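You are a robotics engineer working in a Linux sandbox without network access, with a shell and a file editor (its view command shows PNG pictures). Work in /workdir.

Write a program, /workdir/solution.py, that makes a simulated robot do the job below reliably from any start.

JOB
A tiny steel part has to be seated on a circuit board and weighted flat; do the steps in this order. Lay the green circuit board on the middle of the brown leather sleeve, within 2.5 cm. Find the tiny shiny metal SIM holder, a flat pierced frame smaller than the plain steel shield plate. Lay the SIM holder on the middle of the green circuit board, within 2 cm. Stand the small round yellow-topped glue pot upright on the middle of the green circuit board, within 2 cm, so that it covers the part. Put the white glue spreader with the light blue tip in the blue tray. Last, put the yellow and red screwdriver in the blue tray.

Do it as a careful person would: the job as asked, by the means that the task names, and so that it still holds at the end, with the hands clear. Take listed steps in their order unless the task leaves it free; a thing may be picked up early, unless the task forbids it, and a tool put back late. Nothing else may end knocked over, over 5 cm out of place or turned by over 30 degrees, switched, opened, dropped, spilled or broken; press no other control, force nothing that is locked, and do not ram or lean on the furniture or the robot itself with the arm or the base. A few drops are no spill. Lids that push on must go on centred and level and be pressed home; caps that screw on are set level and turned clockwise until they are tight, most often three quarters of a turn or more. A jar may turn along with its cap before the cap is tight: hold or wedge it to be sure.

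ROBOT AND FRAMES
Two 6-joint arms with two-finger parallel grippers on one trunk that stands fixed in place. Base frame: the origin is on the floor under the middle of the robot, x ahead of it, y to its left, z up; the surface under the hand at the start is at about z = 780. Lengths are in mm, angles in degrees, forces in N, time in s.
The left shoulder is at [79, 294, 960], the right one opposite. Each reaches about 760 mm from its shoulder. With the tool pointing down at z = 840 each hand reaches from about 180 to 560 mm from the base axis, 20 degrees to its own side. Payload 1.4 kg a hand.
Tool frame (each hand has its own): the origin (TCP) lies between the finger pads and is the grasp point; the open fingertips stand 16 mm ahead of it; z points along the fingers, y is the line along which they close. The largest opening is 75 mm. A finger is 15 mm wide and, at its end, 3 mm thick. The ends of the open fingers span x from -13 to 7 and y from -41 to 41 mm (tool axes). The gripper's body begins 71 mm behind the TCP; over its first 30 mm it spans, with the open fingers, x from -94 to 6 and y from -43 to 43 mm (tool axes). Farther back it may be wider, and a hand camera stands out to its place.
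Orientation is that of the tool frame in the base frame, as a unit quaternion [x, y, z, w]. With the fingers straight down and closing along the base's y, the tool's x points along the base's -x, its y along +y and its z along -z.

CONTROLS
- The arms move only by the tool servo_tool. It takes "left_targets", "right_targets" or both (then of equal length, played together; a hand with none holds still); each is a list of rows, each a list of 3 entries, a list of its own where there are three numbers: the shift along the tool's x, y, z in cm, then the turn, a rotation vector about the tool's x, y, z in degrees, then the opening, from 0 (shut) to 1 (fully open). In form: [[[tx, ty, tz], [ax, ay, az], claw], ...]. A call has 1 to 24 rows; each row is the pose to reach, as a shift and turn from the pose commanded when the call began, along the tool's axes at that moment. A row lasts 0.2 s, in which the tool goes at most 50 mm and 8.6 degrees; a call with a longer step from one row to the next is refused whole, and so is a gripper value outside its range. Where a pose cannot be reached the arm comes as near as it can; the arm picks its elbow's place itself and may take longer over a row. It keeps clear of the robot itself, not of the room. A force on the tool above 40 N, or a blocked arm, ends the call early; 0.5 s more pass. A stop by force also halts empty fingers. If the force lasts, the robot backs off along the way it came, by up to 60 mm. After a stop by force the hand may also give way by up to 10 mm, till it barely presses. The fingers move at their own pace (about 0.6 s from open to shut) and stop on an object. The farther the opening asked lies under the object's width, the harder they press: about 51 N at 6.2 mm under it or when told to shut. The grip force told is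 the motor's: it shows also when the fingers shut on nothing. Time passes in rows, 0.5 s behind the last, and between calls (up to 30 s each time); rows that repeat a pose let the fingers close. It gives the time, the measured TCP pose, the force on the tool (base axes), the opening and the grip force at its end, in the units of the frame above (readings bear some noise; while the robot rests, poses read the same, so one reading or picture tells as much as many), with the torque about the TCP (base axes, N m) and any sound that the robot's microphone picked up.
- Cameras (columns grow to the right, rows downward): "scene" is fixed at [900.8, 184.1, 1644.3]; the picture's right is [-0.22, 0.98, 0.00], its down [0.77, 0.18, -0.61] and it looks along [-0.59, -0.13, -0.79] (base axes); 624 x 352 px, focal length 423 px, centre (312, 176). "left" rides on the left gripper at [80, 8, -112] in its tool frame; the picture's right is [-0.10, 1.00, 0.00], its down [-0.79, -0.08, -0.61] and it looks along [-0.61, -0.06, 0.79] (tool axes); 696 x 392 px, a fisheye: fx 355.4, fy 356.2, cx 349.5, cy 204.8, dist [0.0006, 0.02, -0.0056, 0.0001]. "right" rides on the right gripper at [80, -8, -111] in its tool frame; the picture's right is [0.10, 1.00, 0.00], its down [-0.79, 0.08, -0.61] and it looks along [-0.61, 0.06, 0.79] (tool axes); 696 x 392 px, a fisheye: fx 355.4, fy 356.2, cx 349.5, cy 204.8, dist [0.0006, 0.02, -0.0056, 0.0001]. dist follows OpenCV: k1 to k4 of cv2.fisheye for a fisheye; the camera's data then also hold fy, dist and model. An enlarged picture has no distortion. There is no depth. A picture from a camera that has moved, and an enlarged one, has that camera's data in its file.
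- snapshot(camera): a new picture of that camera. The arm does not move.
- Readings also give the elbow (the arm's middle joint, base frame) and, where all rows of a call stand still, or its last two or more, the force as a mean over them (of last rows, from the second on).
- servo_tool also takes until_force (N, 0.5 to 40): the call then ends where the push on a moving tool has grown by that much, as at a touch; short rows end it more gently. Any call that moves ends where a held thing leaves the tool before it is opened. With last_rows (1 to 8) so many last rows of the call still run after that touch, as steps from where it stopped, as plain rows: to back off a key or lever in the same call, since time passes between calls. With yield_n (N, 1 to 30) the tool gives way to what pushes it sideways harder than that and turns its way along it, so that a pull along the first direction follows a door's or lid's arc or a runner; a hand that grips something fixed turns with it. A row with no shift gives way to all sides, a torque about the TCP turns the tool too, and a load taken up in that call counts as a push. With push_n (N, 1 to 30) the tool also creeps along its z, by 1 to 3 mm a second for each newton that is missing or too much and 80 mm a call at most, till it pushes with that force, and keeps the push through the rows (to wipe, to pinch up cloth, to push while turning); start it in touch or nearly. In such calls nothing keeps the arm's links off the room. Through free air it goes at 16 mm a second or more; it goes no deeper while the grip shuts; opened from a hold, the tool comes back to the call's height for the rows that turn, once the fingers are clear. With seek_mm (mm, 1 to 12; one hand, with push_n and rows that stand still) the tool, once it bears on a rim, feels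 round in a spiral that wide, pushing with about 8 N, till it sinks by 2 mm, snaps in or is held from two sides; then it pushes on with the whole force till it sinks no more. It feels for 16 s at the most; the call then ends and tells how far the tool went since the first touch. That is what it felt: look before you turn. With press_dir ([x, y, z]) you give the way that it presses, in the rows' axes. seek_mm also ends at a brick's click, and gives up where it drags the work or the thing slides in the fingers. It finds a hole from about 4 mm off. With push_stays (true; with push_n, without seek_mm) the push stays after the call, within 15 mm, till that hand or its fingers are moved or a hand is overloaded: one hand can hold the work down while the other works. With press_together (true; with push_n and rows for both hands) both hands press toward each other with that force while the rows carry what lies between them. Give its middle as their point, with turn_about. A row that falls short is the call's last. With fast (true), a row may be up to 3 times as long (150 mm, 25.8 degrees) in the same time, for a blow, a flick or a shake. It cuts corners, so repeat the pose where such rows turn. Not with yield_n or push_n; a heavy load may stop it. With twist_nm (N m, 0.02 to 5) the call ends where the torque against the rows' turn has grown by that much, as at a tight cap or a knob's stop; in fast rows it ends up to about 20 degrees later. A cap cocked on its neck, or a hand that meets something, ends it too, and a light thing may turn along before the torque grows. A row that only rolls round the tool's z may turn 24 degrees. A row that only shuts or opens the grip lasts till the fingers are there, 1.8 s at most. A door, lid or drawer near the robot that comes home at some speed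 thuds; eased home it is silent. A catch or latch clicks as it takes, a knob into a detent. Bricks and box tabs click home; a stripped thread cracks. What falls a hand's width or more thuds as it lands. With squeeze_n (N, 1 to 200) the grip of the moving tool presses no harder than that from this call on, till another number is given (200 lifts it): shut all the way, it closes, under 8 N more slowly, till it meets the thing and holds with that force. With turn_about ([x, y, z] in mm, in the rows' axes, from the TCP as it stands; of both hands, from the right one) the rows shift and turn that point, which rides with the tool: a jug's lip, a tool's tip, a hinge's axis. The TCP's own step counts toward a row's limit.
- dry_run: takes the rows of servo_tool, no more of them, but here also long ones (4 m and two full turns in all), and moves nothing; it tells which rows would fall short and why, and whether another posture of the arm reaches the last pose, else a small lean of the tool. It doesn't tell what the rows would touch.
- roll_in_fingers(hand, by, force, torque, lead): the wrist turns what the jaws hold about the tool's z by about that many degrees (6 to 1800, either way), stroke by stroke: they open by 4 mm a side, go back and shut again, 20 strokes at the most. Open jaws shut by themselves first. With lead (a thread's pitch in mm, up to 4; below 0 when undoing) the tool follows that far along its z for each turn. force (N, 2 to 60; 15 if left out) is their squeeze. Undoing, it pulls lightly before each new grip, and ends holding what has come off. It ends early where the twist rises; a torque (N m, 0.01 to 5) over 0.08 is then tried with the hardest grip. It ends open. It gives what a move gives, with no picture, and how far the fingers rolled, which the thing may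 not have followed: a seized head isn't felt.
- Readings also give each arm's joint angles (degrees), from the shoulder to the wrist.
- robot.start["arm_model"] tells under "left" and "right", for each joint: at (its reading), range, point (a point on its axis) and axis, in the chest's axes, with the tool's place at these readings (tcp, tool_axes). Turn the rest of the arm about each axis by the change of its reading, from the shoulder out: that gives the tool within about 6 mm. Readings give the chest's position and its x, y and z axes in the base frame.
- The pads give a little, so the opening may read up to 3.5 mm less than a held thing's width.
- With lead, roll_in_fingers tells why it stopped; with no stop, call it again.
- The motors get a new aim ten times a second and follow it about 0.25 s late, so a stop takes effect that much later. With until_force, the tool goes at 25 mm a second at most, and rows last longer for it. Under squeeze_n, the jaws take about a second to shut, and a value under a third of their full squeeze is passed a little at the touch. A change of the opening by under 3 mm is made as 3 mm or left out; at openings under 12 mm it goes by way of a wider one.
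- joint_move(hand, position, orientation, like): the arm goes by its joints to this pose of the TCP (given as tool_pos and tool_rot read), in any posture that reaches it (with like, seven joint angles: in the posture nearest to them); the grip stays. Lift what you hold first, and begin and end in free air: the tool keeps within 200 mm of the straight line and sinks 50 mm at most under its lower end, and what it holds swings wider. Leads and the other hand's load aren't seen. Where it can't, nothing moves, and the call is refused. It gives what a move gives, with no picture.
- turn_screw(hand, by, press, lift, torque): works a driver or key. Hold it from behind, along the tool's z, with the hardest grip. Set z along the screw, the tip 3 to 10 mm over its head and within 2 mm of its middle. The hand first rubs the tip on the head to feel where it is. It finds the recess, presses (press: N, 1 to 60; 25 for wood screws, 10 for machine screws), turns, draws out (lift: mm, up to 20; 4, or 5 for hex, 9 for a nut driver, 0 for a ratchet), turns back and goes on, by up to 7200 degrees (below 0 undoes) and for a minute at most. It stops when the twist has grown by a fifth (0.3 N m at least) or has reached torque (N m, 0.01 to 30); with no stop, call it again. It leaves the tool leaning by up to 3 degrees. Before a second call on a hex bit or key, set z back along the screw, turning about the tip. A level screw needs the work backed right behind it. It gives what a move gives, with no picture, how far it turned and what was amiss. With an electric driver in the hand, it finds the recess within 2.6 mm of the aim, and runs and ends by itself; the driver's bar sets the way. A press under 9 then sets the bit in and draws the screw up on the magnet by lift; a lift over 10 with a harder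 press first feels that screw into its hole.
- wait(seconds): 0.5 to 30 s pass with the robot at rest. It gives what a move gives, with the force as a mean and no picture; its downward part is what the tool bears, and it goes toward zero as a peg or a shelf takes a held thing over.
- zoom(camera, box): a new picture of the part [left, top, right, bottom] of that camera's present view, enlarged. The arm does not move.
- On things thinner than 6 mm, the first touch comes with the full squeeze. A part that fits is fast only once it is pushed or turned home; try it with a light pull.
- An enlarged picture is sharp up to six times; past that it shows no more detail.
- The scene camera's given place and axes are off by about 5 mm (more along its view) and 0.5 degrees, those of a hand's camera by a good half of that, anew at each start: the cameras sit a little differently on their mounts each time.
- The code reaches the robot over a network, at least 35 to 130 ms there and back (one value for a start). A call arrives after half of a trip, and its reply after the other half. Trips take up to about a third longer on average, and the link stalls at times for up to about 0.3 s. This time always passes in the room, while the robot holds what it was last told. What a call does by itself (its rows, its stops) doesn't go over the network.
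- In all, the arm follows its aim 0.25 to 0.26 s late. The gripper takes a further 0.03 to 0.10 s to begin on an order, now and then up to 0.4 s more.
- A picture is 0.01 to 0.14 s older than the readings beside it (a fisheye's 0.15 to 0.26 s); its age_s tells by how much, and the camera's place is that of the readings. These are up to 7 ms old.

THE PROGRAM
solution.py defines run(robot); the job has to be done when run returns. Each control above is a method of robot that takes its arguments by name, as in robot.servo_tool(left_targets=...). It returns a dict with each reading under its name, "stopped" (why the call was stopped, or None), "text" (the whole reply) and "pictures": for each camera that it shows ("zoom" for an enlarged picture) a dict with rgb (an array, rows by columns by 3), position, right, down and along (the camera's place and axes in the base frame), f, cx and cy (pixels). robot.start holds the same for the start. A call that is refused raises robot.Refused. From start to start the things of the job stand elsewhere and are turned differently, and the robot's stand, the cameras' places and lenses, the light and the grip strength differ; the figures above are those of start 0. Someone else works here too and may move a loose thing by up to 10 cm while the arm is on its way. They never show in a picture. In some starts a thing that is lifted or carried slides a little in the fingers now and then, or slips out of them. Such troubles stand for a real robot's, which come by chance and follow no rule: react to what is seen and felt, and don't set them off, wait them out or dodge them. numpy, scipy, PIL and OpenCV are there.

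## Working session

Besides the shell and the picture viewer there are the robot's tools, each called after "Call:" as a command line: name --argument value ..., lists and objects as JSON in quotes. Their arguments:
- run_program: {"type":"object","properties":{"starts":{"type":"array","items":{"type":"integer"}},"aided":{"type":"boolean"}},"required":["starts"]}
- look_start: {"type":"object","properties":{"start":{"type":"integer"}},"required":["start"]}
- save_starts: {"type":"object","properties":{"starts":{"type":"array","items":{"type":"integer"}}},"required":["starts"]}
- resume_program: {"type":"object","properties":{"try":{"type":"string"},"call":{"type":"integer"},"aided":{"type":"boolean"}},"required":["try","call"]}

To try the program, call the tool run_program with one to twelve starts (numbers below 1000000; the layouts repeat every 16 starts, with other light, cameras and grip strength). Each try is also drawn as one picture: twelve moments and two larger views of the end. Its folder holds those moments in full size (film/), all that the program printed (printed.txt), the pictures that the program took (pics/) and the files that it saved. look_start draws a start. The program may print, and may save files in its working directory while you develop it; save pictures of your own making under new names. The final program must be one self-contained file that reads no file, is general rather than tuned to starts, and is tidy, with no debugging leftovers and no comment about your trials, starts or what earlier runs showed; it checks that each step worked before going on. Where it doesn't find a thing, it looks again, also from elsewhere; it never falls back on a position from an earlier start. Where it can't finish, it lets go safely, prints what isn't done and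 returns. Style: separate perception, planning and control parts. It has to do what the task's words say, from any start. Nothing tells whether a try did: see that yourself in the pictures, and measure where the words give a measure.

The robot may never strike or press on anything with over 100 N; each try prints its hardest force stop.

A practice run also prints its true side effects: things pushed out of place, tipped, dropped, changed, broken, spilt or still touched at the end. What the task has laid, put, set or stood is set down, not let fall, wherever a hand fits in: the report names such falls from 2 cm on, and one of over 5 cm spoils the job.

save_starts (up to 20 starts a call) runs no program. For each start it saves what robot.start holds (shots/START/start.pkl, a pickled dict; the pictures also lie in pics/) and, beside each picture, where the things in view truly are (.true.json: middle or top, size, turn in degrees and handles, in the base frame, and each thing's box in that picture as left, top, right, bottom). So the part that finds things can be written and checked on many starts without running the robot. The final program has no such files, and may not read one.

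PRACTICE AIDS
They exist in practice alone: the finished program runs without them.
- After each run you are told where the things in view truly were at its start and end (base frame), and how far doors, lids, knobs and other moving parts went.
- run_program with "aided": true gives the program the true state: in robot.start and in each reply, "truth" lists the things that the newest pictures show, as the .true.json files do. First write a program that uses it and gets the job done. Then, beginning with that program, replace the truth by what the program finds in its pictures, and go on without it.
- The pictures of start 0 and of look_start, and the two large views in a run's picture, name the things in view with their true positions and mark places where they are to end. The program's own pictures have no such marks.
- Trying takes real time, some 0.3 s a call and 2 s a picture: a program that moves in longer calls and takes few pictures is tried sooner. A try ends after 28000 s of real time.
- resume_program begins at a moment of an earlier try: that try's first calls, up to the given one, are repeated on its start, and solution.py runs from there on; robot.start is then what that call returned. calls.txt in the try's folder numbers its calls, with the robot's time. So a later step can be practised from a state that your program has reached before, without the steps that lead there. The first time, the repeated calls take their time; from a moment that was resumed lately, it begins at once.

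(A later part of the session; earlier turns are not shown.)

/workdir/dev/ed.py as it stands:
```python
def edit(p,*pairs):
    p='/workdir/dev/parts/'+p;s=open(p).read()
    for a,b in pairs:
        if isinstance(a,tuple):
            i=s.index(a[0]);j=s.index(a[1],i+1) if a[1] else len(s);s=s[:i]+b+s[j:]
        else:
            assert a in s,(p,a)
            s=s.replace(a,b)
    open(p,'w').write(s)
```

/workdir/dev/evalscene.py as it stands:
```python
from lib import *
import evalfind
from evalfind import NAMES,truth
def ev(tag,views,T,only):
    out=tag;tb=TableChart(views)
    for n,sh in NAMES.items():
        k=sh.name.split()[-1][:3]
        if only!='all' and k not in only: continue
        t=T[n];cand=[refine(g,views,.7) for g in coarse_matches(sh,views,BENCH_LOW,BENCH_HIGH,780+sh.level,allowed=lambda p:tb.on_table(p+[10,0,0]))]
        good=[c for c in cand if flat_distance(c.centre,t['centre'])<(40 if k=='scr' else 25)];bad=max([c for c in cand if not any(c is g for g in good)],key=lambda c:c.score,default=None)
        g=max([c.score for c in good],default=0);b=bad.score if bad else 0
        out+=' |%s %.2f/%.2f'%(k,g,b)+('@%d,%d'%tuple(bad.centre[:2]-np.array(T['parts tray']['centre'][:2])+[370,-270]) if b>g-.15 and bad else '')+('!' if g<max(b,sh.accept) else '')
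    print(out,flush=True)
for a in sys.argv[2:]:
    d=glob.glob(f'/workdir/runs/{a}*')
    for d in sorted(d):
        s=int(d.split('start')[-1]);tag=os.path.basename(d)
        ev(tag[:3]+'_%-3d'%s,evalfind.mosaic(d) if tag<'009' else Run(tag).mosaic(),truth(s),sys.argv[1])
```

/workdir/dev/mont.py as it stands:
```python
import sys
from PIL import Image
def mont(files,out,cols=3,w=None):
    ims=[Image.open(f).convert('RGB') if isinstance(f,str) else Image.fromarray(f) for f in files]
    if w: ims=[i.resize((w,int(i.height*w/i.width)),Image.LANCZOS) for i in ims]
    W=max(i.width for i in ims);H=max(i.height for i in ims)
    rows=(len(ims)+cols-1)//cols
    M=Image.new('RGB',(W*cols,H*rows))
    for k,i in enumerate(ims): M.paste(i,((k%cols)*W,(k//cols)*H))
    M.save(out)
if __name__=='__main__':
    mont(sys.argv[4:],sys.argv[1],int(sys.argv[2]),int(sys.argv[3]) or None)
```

Call:
run_program --starts '[12,14,27]' --aided true

```text
start 12: the program ran to its end; ended at 399 s after 436 calls; force stops 0; side effects: none; picture: runs/010_start12/film.png
truly, at the start (base frame, mm): green circuit board middle [467.0, 414.0, 781.0], turned 134.0 degrees; brown leather phone sleeve middle [507.0, 184.0, 782.0], turned 37.0 degrees; sim holder middle [532.0, 90.0, 781.0], turned -2.0 degrees; screen glue pot middle [406.0, 407.0, 786.0], turned -15.0 degrees; glue spreader middle [448.0, 6.0, 786.0], turned 68.0 degrees; parts tray top [470.0, -220.0, 783.0], turned 0.0 degrees; yellow and red screwdriver middle [738.0, 57.0, 808.0], turned -75.0 degrees; black circuit board middle [470.0, -150.0, 785.0], turned 5.0 degrees; parts tray middle [470.0, -220.0, 800.0], turned 0.0 degrees; spare phone battery middle [470.0, -270.0, 786.0],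 turned 2.0 degrees; white corner bracket middle [645.0, 113.0, 781.0], turned -90.0 degrees; cell tester middle [655.0, 315.0, 794.0], turned -90.0 degrees; phone battery middle [696.0, 176.0, 786.0], turned -125.0 degrees
truly, at the end (base frame, mm): green circuit board middle [506.0, 183.0, 786.0], turned -145.0 degrees; brown leather phone sleeve middle [507.0, 184.0, 782.0], turned 37.0 degrees; screen glue pot middle [504.0, 179.0, 796.0], turned 22.0 degrees; glue spreader middle [447.0, -199.0, 790.0], turned -1.0 degrees; parts tray top [470.0, -220.0, 783.0], turned 0.0 degrees; yellow and red screwdriver middle [535.0, -225.0, 794.0], turned -90.0 degrees; spare phone battery middle [470.0, -270.0, 786.0], turned 2.0 degrees; parts tray middle [470.0, -220.0, 800.0], turned 0.0 degrees; black circuit board middle [470.0, -150.0, 785.0], turned 5.0 degrees; charger start key middle [623.0, -313.0, 797.0], slid to -0.0 (shut 0.0, open 2.0)
truly, parts that move: heating plate dial turns from 0 (shut) to 270 (open) degrees: 0 at the start, 0 to 0 on the way, 0 at the end; cell tester slider slides from 0 (shut) to 4 (open) mm: -0 at the start, -0 to -0 on the way, -0 at the end; tweezers upper leg turns from 0 (shut) to 3 (open) degrees: -0 at the start, -0 to -0 on the way, -0 at the end; remote list key slides from 0 (shut) to 1 (open) mm: -0 at the start, -0 to -0 on the way, -0 at the end; remote number seven key slides from 0 (shut) to 1 (open) mm: -0 at the start, -0 to -0 on the way, -0 at the end; remote number zero key slides from 0 (shut) to 1 (open) mm: -0 at the start, -0 to -0 on the way, -0 at the end; remote number four key slides from 0 (shut) to 1 (open) mm: -0 at the start, -0 to -0 on the way, -0 at the end; remote last key slides from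 0 (shut) to 1 (open) mm: -0 at the start, -0 to -0 on the way, -0 at the end
done: lay the circuit board on the sleeve
done: lay the SIM holder on the circuit board
done: stand the glue pot on the SIM holder
done: put the glue spreader in the tray
done: put the screwdriver in the tray

start 14: the program ran to its end; ended at 487 s after 571 calls; force stops 0; side effects: none; picture: runs/010_start14/film.png
truly, at the start (base frame, mm): green circuit board middle [549.0, 370.0, 781.0], turned -92.0 degrees; brown leather phone sleeve middle [474.0, 38.0, 782.0], turned -35.0 degrees; sim holder middle [468.0, -76.0, 781.0], turned 26.0 degrees; screen glue pot middle [350.0, 305.0, 786.0], turned -87.0 degrees; glue spreader middle [332.0, -40.0, 786.0], turned -47.0 degrees; parts tray top [420.0, -320.0, 783.0], turned 0.0 degrees; yellow and red screwdriver middle [688.0, -43.0, 808.0], turned -75.0 degrees; black circuit board middle [420.0, -250.0, 785.0], turned 5.0 degrees; parts tray middle [420.0, -320.0, 800.0], turned 0.0 degrees; spare phone battery middle [420.0, -370.0, 786.0], turned 2.0 degrees; mobile phone middle [597.0, -176.0, 784.0], turned 2.0 degrees; white corner bracket middle [595.0, 14.0, 781.0], turned -90.0 degrees; spare phone battery middle [600.0, -294.0, 782.0], turned -88.0 degrees; heating plate dial middle [586.0, 323.0, 811.0], turned to 0.0 degrees (shut 0.0, open 270.0); charger start key middle [573.0, -413.0, 797.0], slid to -0.0 (shut 0.0, open 2.0); tweezers upper leg middle [669.0, 1.0, 784.0], turned to -0.0 degrees (shut 0.0, open 3.0)
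truly, at the end (base frame, mm): green circuit board middle [476.0, 38.0, 786.0], turned 145.0 degrees; brown leather phone sleeve middle [474.0, 38.0, 782.0], turned -35.0 degrees; sim holder middle [461.0, -49.0, 781.0], turned -135.0 degrees; screen glue pot middle [350.0, 305.0, 786.0], turned -87.0 degrees; glue spreader middle [332.0, -40.0, 786.0], turned -47.0 degrees; parts tray top [420.0, -320.0, 783.0], turned 0.0 degrees; yellow and red screwdriver middle [688.0, -43.0, 808.0], turned -75.0 degrees; spare phone battery middle [420.0, -370.0, 786.0], turned 2.0 degrees; parts tray middle [420.0, -320.0, 800.0], turned 0.0 degrees; black circuit board middle [420.0, -250.0, 785.0], turned 5.0 degrees; heating plate dial middle [586.0, 323.0, 811.0], turned to 0.0 degrees (shut 0.0, open 270.0); spare phone battery middle [600.0, -294.0, 782.0], turned -88.0 degrees
truly, parts that move: heating plate dial turns from 0 (shut) to 270 (open) degrees: 0 at the start, 0 to 0 on the way, 0 at the end; charger start key slides from 0 (shut) to 2 (open) mm: -0 at the start, -0 to -0 on the way, -0 at the end; tweezers upper leg turns from 0 (shut) to 3 (open) degrees: -0 at the start, -0 to -0 on the way, -0 at the end; cell tester slider slides from 0 (shut) to 4 (open) mm: -0 at the start, -0 to -0 on the way, -0 at the end; remote list key slides from 0 (shut) to 1 (open) mm: -0 at the start, -0 to -0 on the way, -0 at the end; remote number zero key slides from 0 (shut) to 1 (open) mm: -0 at the start, -0 to -0 on the way, -0 at the end; remote number seven key slides from 0 (shut) to 1 (open) mm: -0 at the start, -0 to -0 on the way, -0 at the end; remote number eight key slides from 0 (shut) to 1 (open) mm: -0 at the start, -0 to -0 on the way, -0 at the end
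done: lay the circuit board on the sleeve
lay the SIM holder on the circuit board: the hand does not follow its command
lay the SIM holder on the circuit board: the SIM holder is not held: the fingers are 0 mm apart
lay the SIM holder on the circuit board: the SIM holder is not held: the fingers are 0 mm apart
lay the SIM holder on the circuit board: the SIM holder is not held: the fingers are 0 mm apart
lay the SIM holder on the circuit board: the SIM holder is not held: the fingers are 0 mm apart
lay the SIM holder on the circuit board: the SIM holder is not held: the fingers are 0 mm apart
lay the SIM holder on the circuit board: the SIM holder is not held: the fingers are 0 mm apart
lay the SIM holder on the circuit board: the SIM holder is not held: the fingers are 0 mm apart
not done: lay the SIM holder on the circuit board
not done: stand the glue pot on the SIM holder
not done: put the glue spreader in the tray
not done: put the screwdriver in the tray

start 27: the program ran to its end; ended at 1010 s after 1107 calls; force stops 0; side effects: none; picture: runs/010_start27/film.png
truly, at the start (base frame, mm): green circuit board middle [406.0, 300.0, 781.0], turned 176.0 degrees; brown leather phone sleeve middle [499.0, 127.0, 782.0], turned -82.0 degrees; sim holder middle [518.0, 11.0, 781.0], turned 90.0 degrees; screen glue pot middle [359.0, 243.0, 786.0], turned -2.0 degrees; glue spreader middle [318.0, -37.0, 786.0], turned 108.0 degrees; parts tray top [420.0, -270.0, 783.0], turned 0.0 degrees; yellow and red screwdriver middle [688.0, 7.0, 808.0], turned -75.0 degrees; black circuit board middle [420.0, -200.0, 785.0], turned 5.0 degrees; parts tray middle [420.0, -270.0, 800.0], turned 0.0 degrees; spare phone battery middle [420.0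, -320.0, 786.0], turned 2.0 degrees; mobile phone middle [597.0, -126.0, 784.0], turned 2.0 degrees; remote last key middle [627.0, -30.0, 797.0], slid to -0.0 (shut 0.0, open 1.0); remote number zero key middle [625.0, -14.0, 797.0], slid to -0.0 (shut 0.0, open 1.0); spare phone battery middle [600.0, -244.0, 782.0], turned -88.0 degrees; remote list key middle [623.0, 2.0, 797.0], slid to -0.0 (shut 0.0, open 1.0); remote number nine key middle [638.0, -28.0, 797.0], slid to -0.0 (shut 0.0, open 1.0)
truly, at the end (base frame, mm): green circuit board middle [499.0, 125.0, 786.0], turned -112.0 degrees; brown leather phone sleeve middle [499.0, 127.0, 782.0], turned -82.0 degrees; screen glue pot middle [501.0, 123.0, 796.0], turned 66.0 degrees; glue spreader middle [318.0, -37.0, 786.0], turned 108.0 degrees; parts tray top [420.0, -270.0, 783.0], turned 0.0 degrees; yellow and red screwdriver middle [688.0, 7.0, 808.0], turned -75.0 degrees; spare phone battery middle [420.0, -320.0, 786.0], turned 2.0 degrees; parts tray middle [420.0, -270.0, 800.0], turned 0.0 degrees; black circuit board middle [420.0, -200.0, 785.0], turned 5.0 degrees
truly, parts that move: remote last key slides from 0 (shut) to 1 (open) mm: -0 at the start, -0 to -0 on the way, -0 at the end; remote number zero key slides from 0 (shut) to 1 (open) mm: -0 at the start, -0 to -0 on the way, -0 at the end; remote list key slides from 0 (shut) to 1 (open) mm: -0 at the start, -0 to -0 on the way, -0 at the end; remote number nine key slides from 0 (shut) to 1 (open) mm: -0 at the start, -0 to -0 on the way, -0 at the end; charger start key slides from 0 (shut) to 2 (open) mm: -0 at the start, -0 to -0 on the way, -0 at the end; heating plate dial turns from 0 (shut) to 270 (open) degrees: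 0 at the start, 0 to 0 on the way, 0 at the end; cell tester slider slides from 0 (shut) to 4 (open) mm: -0 at the start, -0 to -0 on the way, -0 at the end; tweezers upper leg turns from 0 (shut) to 3 (open) degrees: -0 at the start, -0 to -0 on the way, -0 at the end
done: lay the circuit board on the sleeve
lay the SIM holder on the circuit board: the SIM holder is not held: the fingers are 0 mm apart
lay the SIM holder on the circuit board: the SIM holder is not held: the fingers are 0 mm apart
lay the SIM holder on the circuit board: the SIM holder is not held: the fingers are 0 mm apart
lay the SIM holder on the circuit board: the SIM holder is not held: the fingers are 0 mm apart
lay the SIM holder on the circuit board: the SIM holder is not held: the fingers are 0 mm apart
lay the SIM holder on the circuit board: the SIM holder is not held: the fingers are 0 mm apart
lay the SIM holder on the circuit board: stopped in row 20 (left hand): the held thing left the tool; the commanded pose is now the measured one
done: lay the SIM holder on the circuit board
done: stand the glue pot on the SIM holder
put the glue spreader in the tray: the glue spreader has been moved
put the glue spreader in the tray: the glue spreader has been moved
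put the glue spreader in the tray: the glue spreader has been moved
put the glue spreader in the tray: the glue spreader has been moved
put the glue spreader in the tray: the glue spreader has been moved
put the glue spreader in the tray: the glue spreader has been moved
put the glue spreader in the tray: the glue spreader has been moved
put the glue spreader in the tray: the glue spreader has been moved
not done: put the glue spreader in the tray
not done: put the screwdriver in the tray
```

```bash
cd /workdir; for s in 12 14 27; do echo == $s; tail -1 runs/010_start$s/trace.txt | cut -c1-60; awk '/circuit board on the sleeve/{f=1} /SIM holder on the circuit/{f=0} f' runs/010_start$s/trace.txt | grep -E " (plan|lower|shut) |!!" | awk '$3!="plan"||!seen[$0 ~ /x/ ? $1 : $1]++' | cut -c1-135 | awk '{ if ($3=="plan") p=$0; else { if (p) print p; p=""; print } }' | sed 's/ place.*//; s/ [0-9]*s\/[0-9]*//' | head -24; done
```

```text
== 12
436 398s/664 do ======== put the screwdriver in the tray Tru
111 plan left cost 73 relay False tilt 10 spin 0 w20
130 lower 9 err[ 0.2 -0.2 -3.9] [-0. -0.  0.] p[547.8  68.8 795.4] lag[ 2.6 -0.2 13.6] F[-3  2  4] w36.0 f0.1
135 shut 2 p[549.   68.3 796.1] lag[ 3.8 -1.  13.5] F[-4  2  4] w19.5 f6.3
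158 lower 4 err[ 0.7 -1.1 -0.8] [-0.3 -0.3 -0.1] p[530.9 192.1 803.2] lag[ 1.7 -1.8  4. ] F[-5  2  1] w19.5 f6.4
== 14
571 485s/733 do ======== lay the SIM holder on the circuit b
110 plan right cost 40 relay False tilt 0 spin 0 w20
127 lower 7 err[ 0.1  0.4 -2.8] [ 0.   0.1 -0.1] p[486.3 -91.4 795.8] lag[ 2.9  0.7 11.8] F[1 0 4] w35.0 f0.0
132 shut 2 p[485.3 -92.2 796. ] lag[ 2.1  0.3 11.6] F[4 0 4] w19.5 f4.2
145 settle !! Setback('the hand does not follow its command')
148 settle !! Setback('the hand does not follow its command')
183 plan right cost 43 relay False tilt 0 spin 0 w20
199 lower 7 err[-0.9 -0.1 -2.5] [0.2 0.4 0. ] p[491.3 -68.2 796.1] lag[ 0.6  1.2 10.6] F[ 0 -1  3] w34.5 f0.1
203 shut 1 p[491.3 -68.1 796.2] lag[ 0.6  1.5 10.5] F[-1  0  3] w0.0 f9.3
241 plan right cost 45 relay False tilt 0 spin 0 w20
253 lower 5 err[-0.4 -0.  -2.4] [-0.2  0.5  0.2] p[491.8 -68.2 796.2] lag[0.7 0.2 8.3] F[-6 -2  2] w36.0 f0.0
257 shut 1 p[492.7 -67.4 796.5] lag[1.8 0.8 8.3] F[3 3 3] w0.0 f11.0
295 plan right cost 44 relay False tilt 0 spin 0 w20
309 lower 7 err[ 1.4  0.3 -2.4] [ 0.1 -0.6  0.1] p[493.6 -67.8 796.2] lag[2.9 1.1 9.4] F[1 1 3] w36.0 f0.1
313 shut 1 p[491.  -68.7 796.3] lag[0.4 0.1 9.2] F[-4 -1  4] w0.0 f39.7
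350 plan right cost 45 relay False tilt 0 spin 0 w20
365 lower 7 err[ 1.   0.5 -2.7] [-0.  -0.3  0. ] p[493.2 -67.6 795.9] lag[ 3.9 -0.8 12.4] F[4 2 4] w34.5 f0.5
369 shut 1 p[492.2 -69.  796.3] lag[ 2.8 -1.8 12.3] F[-2 -2  3] w0.0 f12.3
407 plan right cost 44 relay False tilt 0 spin 0 w20
421 lower 7 err[ 0.3  0.3 -2.5] [-0.1 -0.2  0.1] p[492.5 -67.9 796.1] lag[ 2.4  1.4 12.7] F[0 0 4] w34.8 f0.0
425 shut 1 p[490.7 -68.8 796.4] lag[ 0.8  0.5 12.8] F[-1 -1  5] w0.0 f1.2
464 plan right cost 44 relay False tilt 0 spin 0 w20
478 lower 7 err[ 0.8  0.8 -2.3] [ 0.3 -0.2  0.1] p[493.  -67.4 796.3] lag[ 2.1  1.4 11.6] F[2 0 4] w36.0 f0.3
482 shut 1 p[490.5 -68.8 795.8] lag[-0.6  0.2 11. ] F[-4 -2  5] w0.0 f28.5
521 plan right cost 44 relay False tilt 0 spin 0 w20
== 27
1107 1007s/1459 do ======== put the glue spreader in the tra
109 plan left cost 86 relay False tilt 25 spin 0 w20
125 lower 8 err[ 2.  -1.5  1.1] [-0.4 -0.4 -0.1] p[526.3   1.8 800.3] lag[ 6.8 -6.1 11.7] F[-8  5  0] w36.0 f0.0
129 shut 1 p[524.3   4.  800.5] lag[ 5.7 -3.3 11.2] F[-3  1  2] w0.0 f30.1
167 plan left cost 86 relay False tilt 25 spin 0 w20
182 lower 7 err[ 1.9 -1.4  1.7] [-0.3 -0.4 -0.1] p[525.5   1.8 800.9] lag[ 6.1 -4.  12.6] F[-5  3  2] w34.6 f0.1
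186 shut 1 p[523.9   3.2 800.7] lag[ 4.8 -1.1 12.1] F[-1  1  3] w0.0 f7.2
223 plan left cost 86 relay False tilt 25 spin 0 w20
236 lower 7 err[ 0.1 -0.2  1.4] [-0.  -0.  -0.1] p[523.7   2.8 800.6] lag[ 1.4 -1.   6.3] F[-3  3  2] w34.8 f0.1
240 shut 1 p[523.3   3.1 801.1] lag[1.9 0.5 6.3] F[ 2 -2  2] w0.0 f11.0
277 plan left cost 73 relay False tilt 20 spin 0 w20
294 lower 6 err[ 3.5 -1.5  4.5] [-0.5 -0.8 -0. ] p[517.6  -3.7 803.8] lag[ 1.3 -0.1  4.7] F[2 0 0] w34.8 f0.0
314 lower 5 err[ 0.1 -0.2  0.9] [-0.1  0.  -0.1] p[514.2  -2.4 800.2] lag[ 2.4 -0.7 10.7] F[-2  2  2] w34.8 f0.0
318 shut 1 p[514.4  -3.8 800.8] lag[ 2.9 -1.3 10.7] F[-7  3  2] w0.2 f0.9
355 plan left cost 73 relay False tilt 16 spin 0 w20
369 lower 4 err[0.1 0.  1.8] [ 0.1 -0.1  0.1] p[504.3  -9.1 801.2] lag[1.  2.  4.7] F[0 0 2] w36.0 f0.3
373 shut 1 p[504.5 -11.1 800.9] lag[2.1 0.3 4.6] F[-6  4  0] w0.0 f0.0
409 plan left cost 71 relay False tilt 16 spin 0 w20
430 lower 9 err[ 2.3 -1.4  1.3] [-0.4 -0.5 -0.1] p[502.  -12.2 800.7] lag[ 9.3 -5.6 12.9] F[-6  4  1] w34.8 f0.1
455 lower 10 err[ 1.9 -2.2  0.3] [-0.4 -0.7 -0.1] p[501.7 -13.  799.7] lag[ 3.3 -2.6 11.2] F[-6  2  2] w34.8 f0.0
476 lower 7 err[ 1.4 -0.7  2.3] [-0.4 -0.4  0.1] p[501.2 -11.4 801.7] lag[ 0.8 -0.4  3.4] F[ 2 -2  0] w34.8 f0.1
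480 shut 1 p[500.5 -12.7 801. ] lag[ 1.  -0.8  2.8] F[ 6 -5  2] w0.0 f37.5
516 plan left cost 73 relay False tilt 20 spin 0 w20
533 lower 5 err[0.2 0.6 0.3] [0.2 0.  0. ] p[499.4  -9.  799.6] lag[ 1.3 -2.  12.2] F[ 7 -4  4] w34.8 f0.1
538 shut 2 p[499.  -10.3 800.7] lag[ 1.3 -2.6 12.1] F[-4  2  1] w19.2 f10.8
```

```bash
cd /workdir; wc -l dev/parts/*.py; cat dev/build.sh; cat dev/wrapper.py; ls runs | tail -20
```

```text
   84 dev/parts/10_geometry.py
  262 dev/parts/20_camera.py
   85 dev/parts/30_gripper.py
  247 dev/parts/40_things.py
  150 dev/parts/45_eyes.py
   82 dev/parts/47_bench.py
   93 dev/parts/50_model.py
   74 dev/parts/55_obstacles.py
  173 dev/parts/60_plan.py
  166 dev/parts/70_hand.py
  330 dev/parts/80_job.py
 1746 total
#!/bin/bash
cd /workdir; cat dev/parts/*.py > dev/sol.py
import sys; sys.path.insert(0,'/workdir/dev')
import devlog
def run(robot): devlog.run(robot)
002_start0
003_start4
004_start10
004_start4
004_start7
005_start10
006_start6
007_start0
008_start17
008_start23
009_start0
010_start12
010_start14
010_start27
```

```bash
cd /workdir; cat dev/parts/70_hand.py dev/parts/80_job.py
```

```text
# ======================================================================================
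# Control: one hand
# ======================================================================================

class Setback(Exception):
    """Something went wrong that another attempt may put right."""


class Hand:
    """Moves an arm by true tool poses, correcting for its soft joints by readings and pictures."""

    MAX_ROWS = 24
    ROW_TURN = np.radians(7.0)

    def __init__(self, robot, name):
        self.robot, self.name = robot, name
        self.arm = ArmModel(robot.start, name)
        self._note(robot.start)
        self.command = self.reading
        self.claw = 1.0
        self.camera = HandCamera(robot, name, self.reading)
        self.located = self.sure = self.parked = False

    @property
    def pose(self):
        return self.arm.true(self.reading)

    def _note(self, reply):
        rotation = Rotation.from_quat(reply[f"{self.name}_tool_rot"])
        self.reading = Pose(reply[f"{self.name}_tool_pos"], rotation.as_matrix())
        self.width = reply[f"{self.name}_grip_width"]

    def _play(self, commands, **options):
        self.parked = False
        for first in range(0, len(commands), self.MAX_ROWS):
            batch = commands[first:first + self.MAX_ROWS]
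            steps = [self.command.inverse() @ command for command in batch]
            rows = [[(step.p / 10).tolist(), np.degrees(turn_vector(step.R)).tolist(), self.claw] for step in steps]
            try:
                reply = self.robot.servo_tool(**{f"{self.name}_targets": rows}, **options)
            except self.robot.Refused as refusal:
                raise Setback(f"a move was refused: {refusal}") from refusal
            self._note(reply)
            self.command = self.reading if reply["stopped"] else batch[-1]
            if reply["stopped"]:
                raise Setback(reply["stopped"])

    def _follow(self, commands, pace):
        """Go along a line of commanded poses, easing in and out, at most pace mm a row."""
        gaps = [a.gap(b) for a, b in itertools.pairwise(commands)]
        efforts = [max(np.linalg.norm(shift) / pace, np.linalg.norm(rotation) / self.ROW_TURN, 1e-6)
                   for shift, rotation in gaps]
        marks = np.concatenate([[0], np.cumsum(efforts)])
        speeds = np.ones(int(np.ceil(marks[-1])) + (marks[-1] > 2))
        speeds[[0, -1]] = 0.5
        rows = []
        for mark in np.cumsum(speeds) / speeds.sum() * marks[-1]:
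            k = min(np.searchsorted(marks, mark), len(gaps)) - 1
            share = (mark - marks[k]) / efforts[k]
            rows.append(commands[k].moved(share * gaps[k][0], share * gaps[k][1]))
        self._play(rows + rows[-1:])

    def nudge(self, shift, rotation=np.zeros(3), pace=8.0):
        self._follow([self.command, self.command.moved(shift, rotation)], pace)

    def travel(self, goal, obstacles, load=None):
        """Go to a pose in free air, over all obstacles. load: points of what is held (tool frame)."""
        points = hand_points(FULL_OPENING) if load is None else np.vstack([hand_points(FULL_OPENING), load])
        path = plan_path(self.arm, self.arm.true(self.command), goal, points, obstacles, 25.0)
        self._follow([self.arm.reading(pose) for pose in path], 32.0 if load is None else 20.0)

    def park(self, obstacles=None):
        """Go out of the scene camera's way."""
        if self.parked:
            return
        side = np.sign(self.arm.base[1])
        rest = Pose(self.arm.base * [1, 1, 0] + [160, 120 * side, TABLE_Z + 200], tool_axes(0.5 * side))
        self.claw = 1.0
        if obstacles is not None:
            self.travel(self.arm.true(rest), obstacles)
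        try:
            self._note(self.robot.joint_move(hand=self.name, position=rest.p.tolist(),
                                             orientation=Rotation.from_matrix(rest.R).as_quat().tolist()))
            self.command = rest
        except self.robot.Refused:
            self._follow([self.command, rest], 32.0)
        self.parked = True

    def settle(self, goal, tolerance=1.5):
        """Push the command on until the tool is at the goal; it may stay a little above it."""
        for _ in range(6):
            shift, rotation = self.pose.gap(goal)
            if np.hypot(*shift[:2]) < tolerance and -2 * tolerance < shift[2] < tolerance \
                    and np.linalg.norm(rotation) < 0.012 * tolerance:
                return
            self.nudge(0.9 * shift, 0.9 * rotation)
            if np.linalg.norm(self.command.p - self.reading.p) > 35:
                raise Setback("the hand does not follow its command")

    def lower(self, goal, press):
        """Sink to the goal and on, until the tool has stayed put for press mm of command.

        With no press it stops just short of the goal.
        """
        stalled = 0.0
        while True:
            shift, rotation = self.pose.gap(goal)
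            height = -shift[2]
            if stalled >= press + 2.5 * max(height - 1.5, 0) and (stalled or not press):
                return
            if stalled > 24 or height < -20:
                raise Setback("the hand does not come down where it should")
            steer = 0.7 * (height > 1.5 and stalled < 5)
            step = np.clip(0.55 * height, 2.0 if press else 1.2, 10.0)
            self.nudge(np.append(steer * shift[:2], -step), steer * rotation)
            sunk = height - (self.pose.p[2] - goal.p[2])
            stalled = stalled + step - sunk if sunk < 0.45 * step else 0.0

    def withdraw(self, direction, distance):
        """Back away until the tool has truly gone that far."""
        start = self.pose
        for gone in (3.0, 10.0, distance):
            goal = self.arm.within_reach(start.shifted(direction * gone))
            for _ in range(8):
                shift, rotation = self.pose.gap(goal)
                if shift @ direction < 0.25 * gone:
                    break
                self.nudge(0.8 * shift + 2 * direction, 0.5 * rotation, 4.0 + gone / 4)

    def open(self, width):
        self.claw = float(np.clip(width / FULL_OPENING, 0, 1))
        self._grip()

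    def shut(self, squeeze):
        self.claw = 0.0
        self._grip(squeeze_n=squeeze)

    def _grip(self, **options):
        for _ in range(6):
            before = self.width
            self._play([self.command] * 3, **options)
            if abs(self.width - before) < 0.4 or abs(self.width - self.claw * FULL_OPENING) < 1:
                return

    def rest(self):
        """Wait until the arm has stopped creeping."""
        for _ in range(5):
            before = self.reading
            self._note(self.robot.wait(seconds=0.5))
            if np.linalg.norm(self.reading.p - before.p) < 0.8:
                return

    def look(self, cloth):
        """Take a picture and learn from it how far the readings are off."""
        self.rest()
        if not self.camera.mount_fitted and self.width > 25 and self.claw > 0:
            self.camera.fit(self.width)
        true = self.camera.look(cloth, self.pose, self.width, not self.located)
        if true is None and self.located:
            true = self.camera.look(cloth, self.pose, self.width, True)
        if true is not None:
            self.arm.calibrate(self.reading, true)
            self.located = True
        self.sure = true is not None


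# ======================================================================================
# Control: the job
# ======================================================================================

@dataclass(frozen=True)
class Step:
    """Bring a thing onto the middle of a base, to within `within` mm, or into the tray."""
    shape: Shape
    base: Shape
    within: float
    words: str


STEPS = (
    Step(BOARD, SLEEVE, 12.0, "lay the circuit board on the sleeve"),
    Step(SIM, BOARD, 8.0, "lay the SIM holder on the circuit board"),
    Step(POT, BOARD, 11.0, "stand the glue pot on the SIM holder"),
    Step(SPREADER, TRAY, 0.0, "put the glue spreader in the tray"),
    Step(SCREWDRIVER, TRAY, 0.0, "put the screwdriver in the tray"))
ATTEMPTS = 8
RELAY_COST = 70.0


class Job:
    def __init__(self, robot):
        self.bench = Bench(robot)
        self.things = self.bench.things
        self.hands = {name: Hand(robot, name) for name in HANDS}
        self.holding = None

    # ---- steps

    def do(self, step):
        """Work at a step until it is seen to be done."""
        for attempt in range(ATTEMPTS + 1):
            try:
                self.survey((step.shape, step.base))
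                if self.achieved(step):
                    return True
                if attempt < ATTEMPTS:
                    hand, plan = self.approach(step)
                    self.pick(hand, step.shape, plan.grasp)
                    self.deliver(hand, step, plan)
            except Setback as setback:
                print(f"{step.words}: {setback}")
                self.let_go()
        return False

    def achieved(self, step):
        thing, base = self.things[step.shape], self.things[step.base]
        if step.base is TRAY:
            return base.distance(thing.corners(0)).max() < 0
        return flat_distance(thing.centre, base.centre) < step.within

    def obstacles(self, but=None):
        return Obstacles(self.bench.others(but), self.bench.clutter, self.bench.contents, self.bench.table)

    def places(self, step, obstacles):
        base = self.things[step.base]
        if step.base is TRAY:
            return places_in(step.shape, base, obstacles)
        return places_on(step.shape, self.things[SIM] if step.shape is POT else base)

    # ---- looking

    def park(self, but=None):
        obstacles = None if self.bench.clutter is None else self.obstacles()
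        for hand in self.hands.values():
            if hand is not but:
                hand.park(obstacles)
                if not hand.camera.mount_fitted:
                    hand.camera.fit(hand.width)

    def survey(self, wanted):
        if self.bench.views is None or not all(hand.parked for hand in self.hands.values()):
            self.park()
            self.bench.survey()
        for shape in wanted:
            if not self.bench.confirm(shape):
                self.hunt(shape)

    def nearest_hand(self, point):
        return min(self.hands.values(), key=lambda hand: flat_distance(hand.arm.base, point))

    def view_from_near(self, point):
        hand = self.nearest_hand(point)
        self.park(but=hand)
        hand.travel(viewpoint(hand.arm, point), self.obstacles())
        hand.look(self.bench.cloth)
        return hand

    def hunt(self, shape):
        """Search with the hands' cameras: first where the thing last was, then everywhere."""
        last = self.things.pop(shape, None)
        for point in ([last.centre] if last else []) + search_points():
            hand = self.view_from_near(point)
            thing = self.bench.search(shape, [hand.camera.view], point - 150, point + 150)
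            thing = thing and hand.camera.see(thing, 12.0)
            if thing:
                self.things[shape] = thing
                return
        raise Setback(f"the {shape.name} is nowhere to be seen")

    def triangulate(self, shape):
        """Measure the height of a thing that may lie on top of others."""
        first = self.things[shape]
        hand = self.view_from_near(first.centre)
        thing = replace(first, centre=slide(first.centre, first.eye, TABLE_Z + shape.level + 10))
        for radius in (110.0, 10.0):
            seen = hand.camera.see(thing, radius)
            if seen is None:
                raise Setback(f"the {shape.name} is not where it was")
            thing = replace(seen, centre=sight_crossing(first, seen))
        if np.linalg.norm(thing.centre - slide(first.centre, first.eye, thing.centre[2])) > 8 \
                or not -6 < thing.foot - TABLE_Z < TALLEST:
            raise Setback(f"the {shape.name} has been moved")
        self.things[shape] = thing

    def sight(self, hand, shape, cover=()):
        """Find a thing anew in the hand's latest picture. Gives how far it has moved."""
        last = self.things[shape]
        cover = [*cover, *self.bench.lying_on(last)]
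        seen = hand.camera.see(last, 16.0, 0.4, cover)
        if seen and shape.round:
            ray = unit(seen.centre - seen.eye)
            seen = replace(seen, centre=seen.eye + ray * (ray @ (last.centre - seen.eye)))
        elif seen is None and not shape.round:
            seen = hand.camera.see(last, 115.0, np.pi, cover)
            seen = seen and self.bench.rested(seen)
        if seen is None:
            self.bench.unconfirmed += [last] * (shape is not TRAY)
            raise Setback(f"the {shape.name} is not where it was")
        if not hand.sure and np.linalg.norm(seen.centre - last.centre) < 16:
            hand.arm.shift += last.centre - seen.centre
            return 0.0
        self.things[shape] = seen
        turned = abs(wrap(seen.yaw - last.yaw, shape.period)) if shape.period else 0.0
        return np.linalg.norm(seen.centre - last.centre) + 40 * turned

    # ---- picking

    def plan(self, step, favourite):
        """The best plan of either arm; by way of the table if one arm alone does badly."""
        thing, obstacles = self.things[step.shape], self.obstacles(but=step.shape)
        arms = [hand.arm for hand in self.hands.values()]
        places = self.places(step, obstacles)
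        plans = [plan_move(arm, thing, places, obstacles) for arm in arms]
        if min(plan.cost for plan in plans) > RELAY_COST:
            finisher = self.nearest_hand(self.things[step.base].centre).arm
            stops = [(cost + RELAY_COST, pose) for cost, pose in relay_places(step.shape, finisher, obstacles)
                     if flat_distance(pose.p, thing.centre) > 40]
            plans += [replace(plan_move(arm, thing, stops, obstacles), relay=True) for arm in arms]
        best = min(plans, key=lambda plan: plan.cost - 15 * (plan.arm is favourite))
        if best.cost >= IMPOSSIBLE:
            raise Setback(f"the {step.shape.name} is out of reach")
        return best

    def approach(self, step):
        """Bring a hand above the thing, with a plan that fits what it sees from there."""
        shape, hand = step.shape, None
        if shape.round:
            self.triangulate(shape)
        for _ in range(4):
            plan = self.plan(step, hand and hand.arm)
            pose = self.things[shape].pose
            vantage = plan.arm.within_reach((pose @ plan.grasp.hold).shifted(32 * (plan.grasp.approach(pose) + UP)))
            if hand and hand.arm is plan.arm:
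                shift, rotation = hand.pose.gap(vantage)
                if np.linalg.norm(shift) < 40 and np.linalg.norm(rotation) < 0.35:
                    return hand, plan
            hand = self.hands[plan.arm.name]
            self.park(but=hand)
            hand.travel(vantage, self.obstacles())
            hand.look(self.bench.cloth)
            self.sight(hand, shape)
        raise Setback(f"the {shape.name} does not stay put")

    def pick(self, hand, shape, grasp):
        way = HANDLING[shape]

        def goal(back=0.0):
            pose = self.things[shape].pose
            return hand.arm.within_reach((pose @ grasp.hold).shifted(back * grasp.approach(pose)))

        def check():
            hand.look(self.bench.cloth)
            if self.sight(hand, shape) > 18:
                raise Setback(f"the {shape.name} has been moved")

        hand.open(grasp.opening)
        hand.settle(goal(20 + 0.5 * shape.size[2]), 2.5)
        for _ in range(3):
            check()
            hand.settle(goal(6 + shape.size[2] * (not shape.round)))
            if way.tip_gap:
                hand.settle(goal())
            else:
                hand.lower(goal(), 3.5)
            check()
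            miss = goal().inverse().apply(hand.pose.p)
            if abs(miss[0]) < way.tolerance and abs(miss[1]) < way.slack - 2.5 and abs(miss[2]) < 3.5:
                break
            hand.withdraw(grasp.approach(self.things[shape].pose), 12.0)
        thing = self.things[shape]
        hand.shut(way.squeeze)
        held = hand.pose.inverse() @ thing.pose
        grasp.hold = Pose(held.p * [1, 0, 1], grasp.hold.R.T).inverse()
        self.holding = (hand, thing, grasp)
        self.check_hold()
        hand.withdraw(UP, 22.0)
        self.check_hold()

    def check_hold(self):
        hand, thing, grasp = self.holding
        if not -5.0 < hand.width - grasp.width < 3.5:
            raise Setback(f"the {thing.shape.name} is not held: the fingers are {hand.width:.0f} mm apart")

    # ---- placing

    def carry(self, place, obstacles, shift):
        hand, thing, grasp = self.holding
        load = grasp.hold.inverse().apply(body_points(thing.shape))
        hand.travel(hand.arm.within_reach((place @ grasp.hold).shifted(shift)), obstacles, load)
        self.check_hold()

    def held(self):
        """The held thing where the grasp puts it."""
        hand, thing, grasp = self.holding
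        return thing.at(hand.pose @ grasp.hold.inverse())

    def choose_place(self, places, obstacles, near=None):
        hand, _, grasp = self.holding
        if near is not None:
            places = sorted(((cost + 0.1 * np.linalg.norm(near.gap(pose)[0]) + 10 * np.linalg.norm(
                near.R[:, 0] - pose.R[:, 0]), pose) for cost, pose in places), key=lambda pair: pair[0])
        _, place = best_place(hand.arm, grasp, places, obstacles)
        if place is None:
            raise Setback("the place is out of reach")
        return place

    def deliver(self, hand, step, plan):
        place, obstacles = plan.place, self.obstacles(but=step.shape)
        del self.things[step.shape]
        for _ in range(0 if plan.relay else 4):
            ahead = -unit((place @ plan.grasp.hold).R[:, 0] * [1, 1, 0])
            self.carry(place, obstacles, UP * 62 if step.base is TRAY else UP * 30 + ahead * 25)
            hand.look(self.bench.cloth)
            moved = self.sight_base(hand, step)
            obstacles = self.obstacles()
            place = self.choose_place(self.places(step, obstacles), obstacles, place)
            if moved < 25:
                break
        self.set_down(place, obstacles)
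        hand.look(self.bench.cloth)
        self.sight(hand, step.shape)

    def sight_base(self, hand, step):
        """Find the base anew; what lies on it is taken to have moved with it."""
        before = self.things[step.base]
        riders = self.bench.lying_on(before)
        try:
            moved = self.sight(hand, step.base, [self.held()])
        except Setback:
            if step.base is TRAY:
                return 0.0
            raise
        if moved > 6:
            for rider in riders:
                self.things[rider.shape] = rider.at(self.things[step.base].pose @ before.pose.inverse() @ rider.pose)
        return moved

    def set_down(self, place, obstacles):
        hand, thing, grasp = self.holding
        if flat_distance(self.held().centre, place.p) > 45:
            self.carry(place, obstacles, UP * 30)
        hand.settle((place @ grasp.hold).shifted(UP * max(self.held().centre[2] - place.p[2] - 12, 16)), 3.0)
        hand.settle((place @ grasp.hold).shifted(UP * 12), 2.0)
        self.check_hold()
        hand.look(self.bench.cloth)
        expected = self.held()
        seen = hand.camera.see(expected, 12.0, 0.3)
        if seen and not thing.shape.round:
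            turned = wrap(seen.yaw - expected.yaw) * bool(thing.shape.period)
            grasp.hold = (hand.pose @ grasp.hold.inverse()).moved(
                seen.centre - expected.centre, UP * turned).inverse() @ hand.pose
        hand.lower(place @ grasp.hold, 3.0 if HANDLING[thing.shape].tip_gap or not hand.sure else 0.0)
        self.release()

    def release(self):
        hand, thing, grasp = self.holding
        self.things[thing.shape] = self.bench.rested(replace(self.held(), eye=self.held().centre + UP * 1e6))
        self.holding = None
        hand.open(min(hand.width + 14, FULL_OPENING))
        hand.withdraw(unit(UP - hand.pose.R[:, 1] * hand.pose.R[2, 1]), 50.0)

    def let_go(self):
        """After a setback: set down what is still held, open the fingers and lift the hands."""
        if self.holding:
            hand, thing, grasp = self.holding
            self.things.pop(thing.shape, None)
            try:
                self.check_hold()
                if flat_distance(self.held().centre, thing.centre) > 15:
                    obstacles = self.obstacles()
                    self.set_down(self.choose_place(relay_places(thing.shape, hand.arm, obstacles), obstacles,
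                                                    hand.pose @ grasp.hold.inverse()), obstacles)
                else:
                    hand.lower(thing.pose @ grasp.hold, 3.0)
            except Setback:
                pass
            self.things.setdefault(thing.shape, thing)
            self.holding = None
        for hand in self.hands.values():
            if not hand.parked:
                with contextlib.suppress(Setback):
                    hand.open(max(hand.width + 14, 30))
                    hand.withdraw(unit(UP - hand.pose.R[:, 1] * hand.pose.R[2, 1]), 30.0)


def run(robot):
    job = Job(robot)
    undone = list(STEPS)
    while undone and job.do(undone[0]):
        print(f"done: {undone.pop(0).words}")
    with contextlib.suppress(Setback):
        job.park()
    for step in undone:
        print(f"not done: {step.words}")
```

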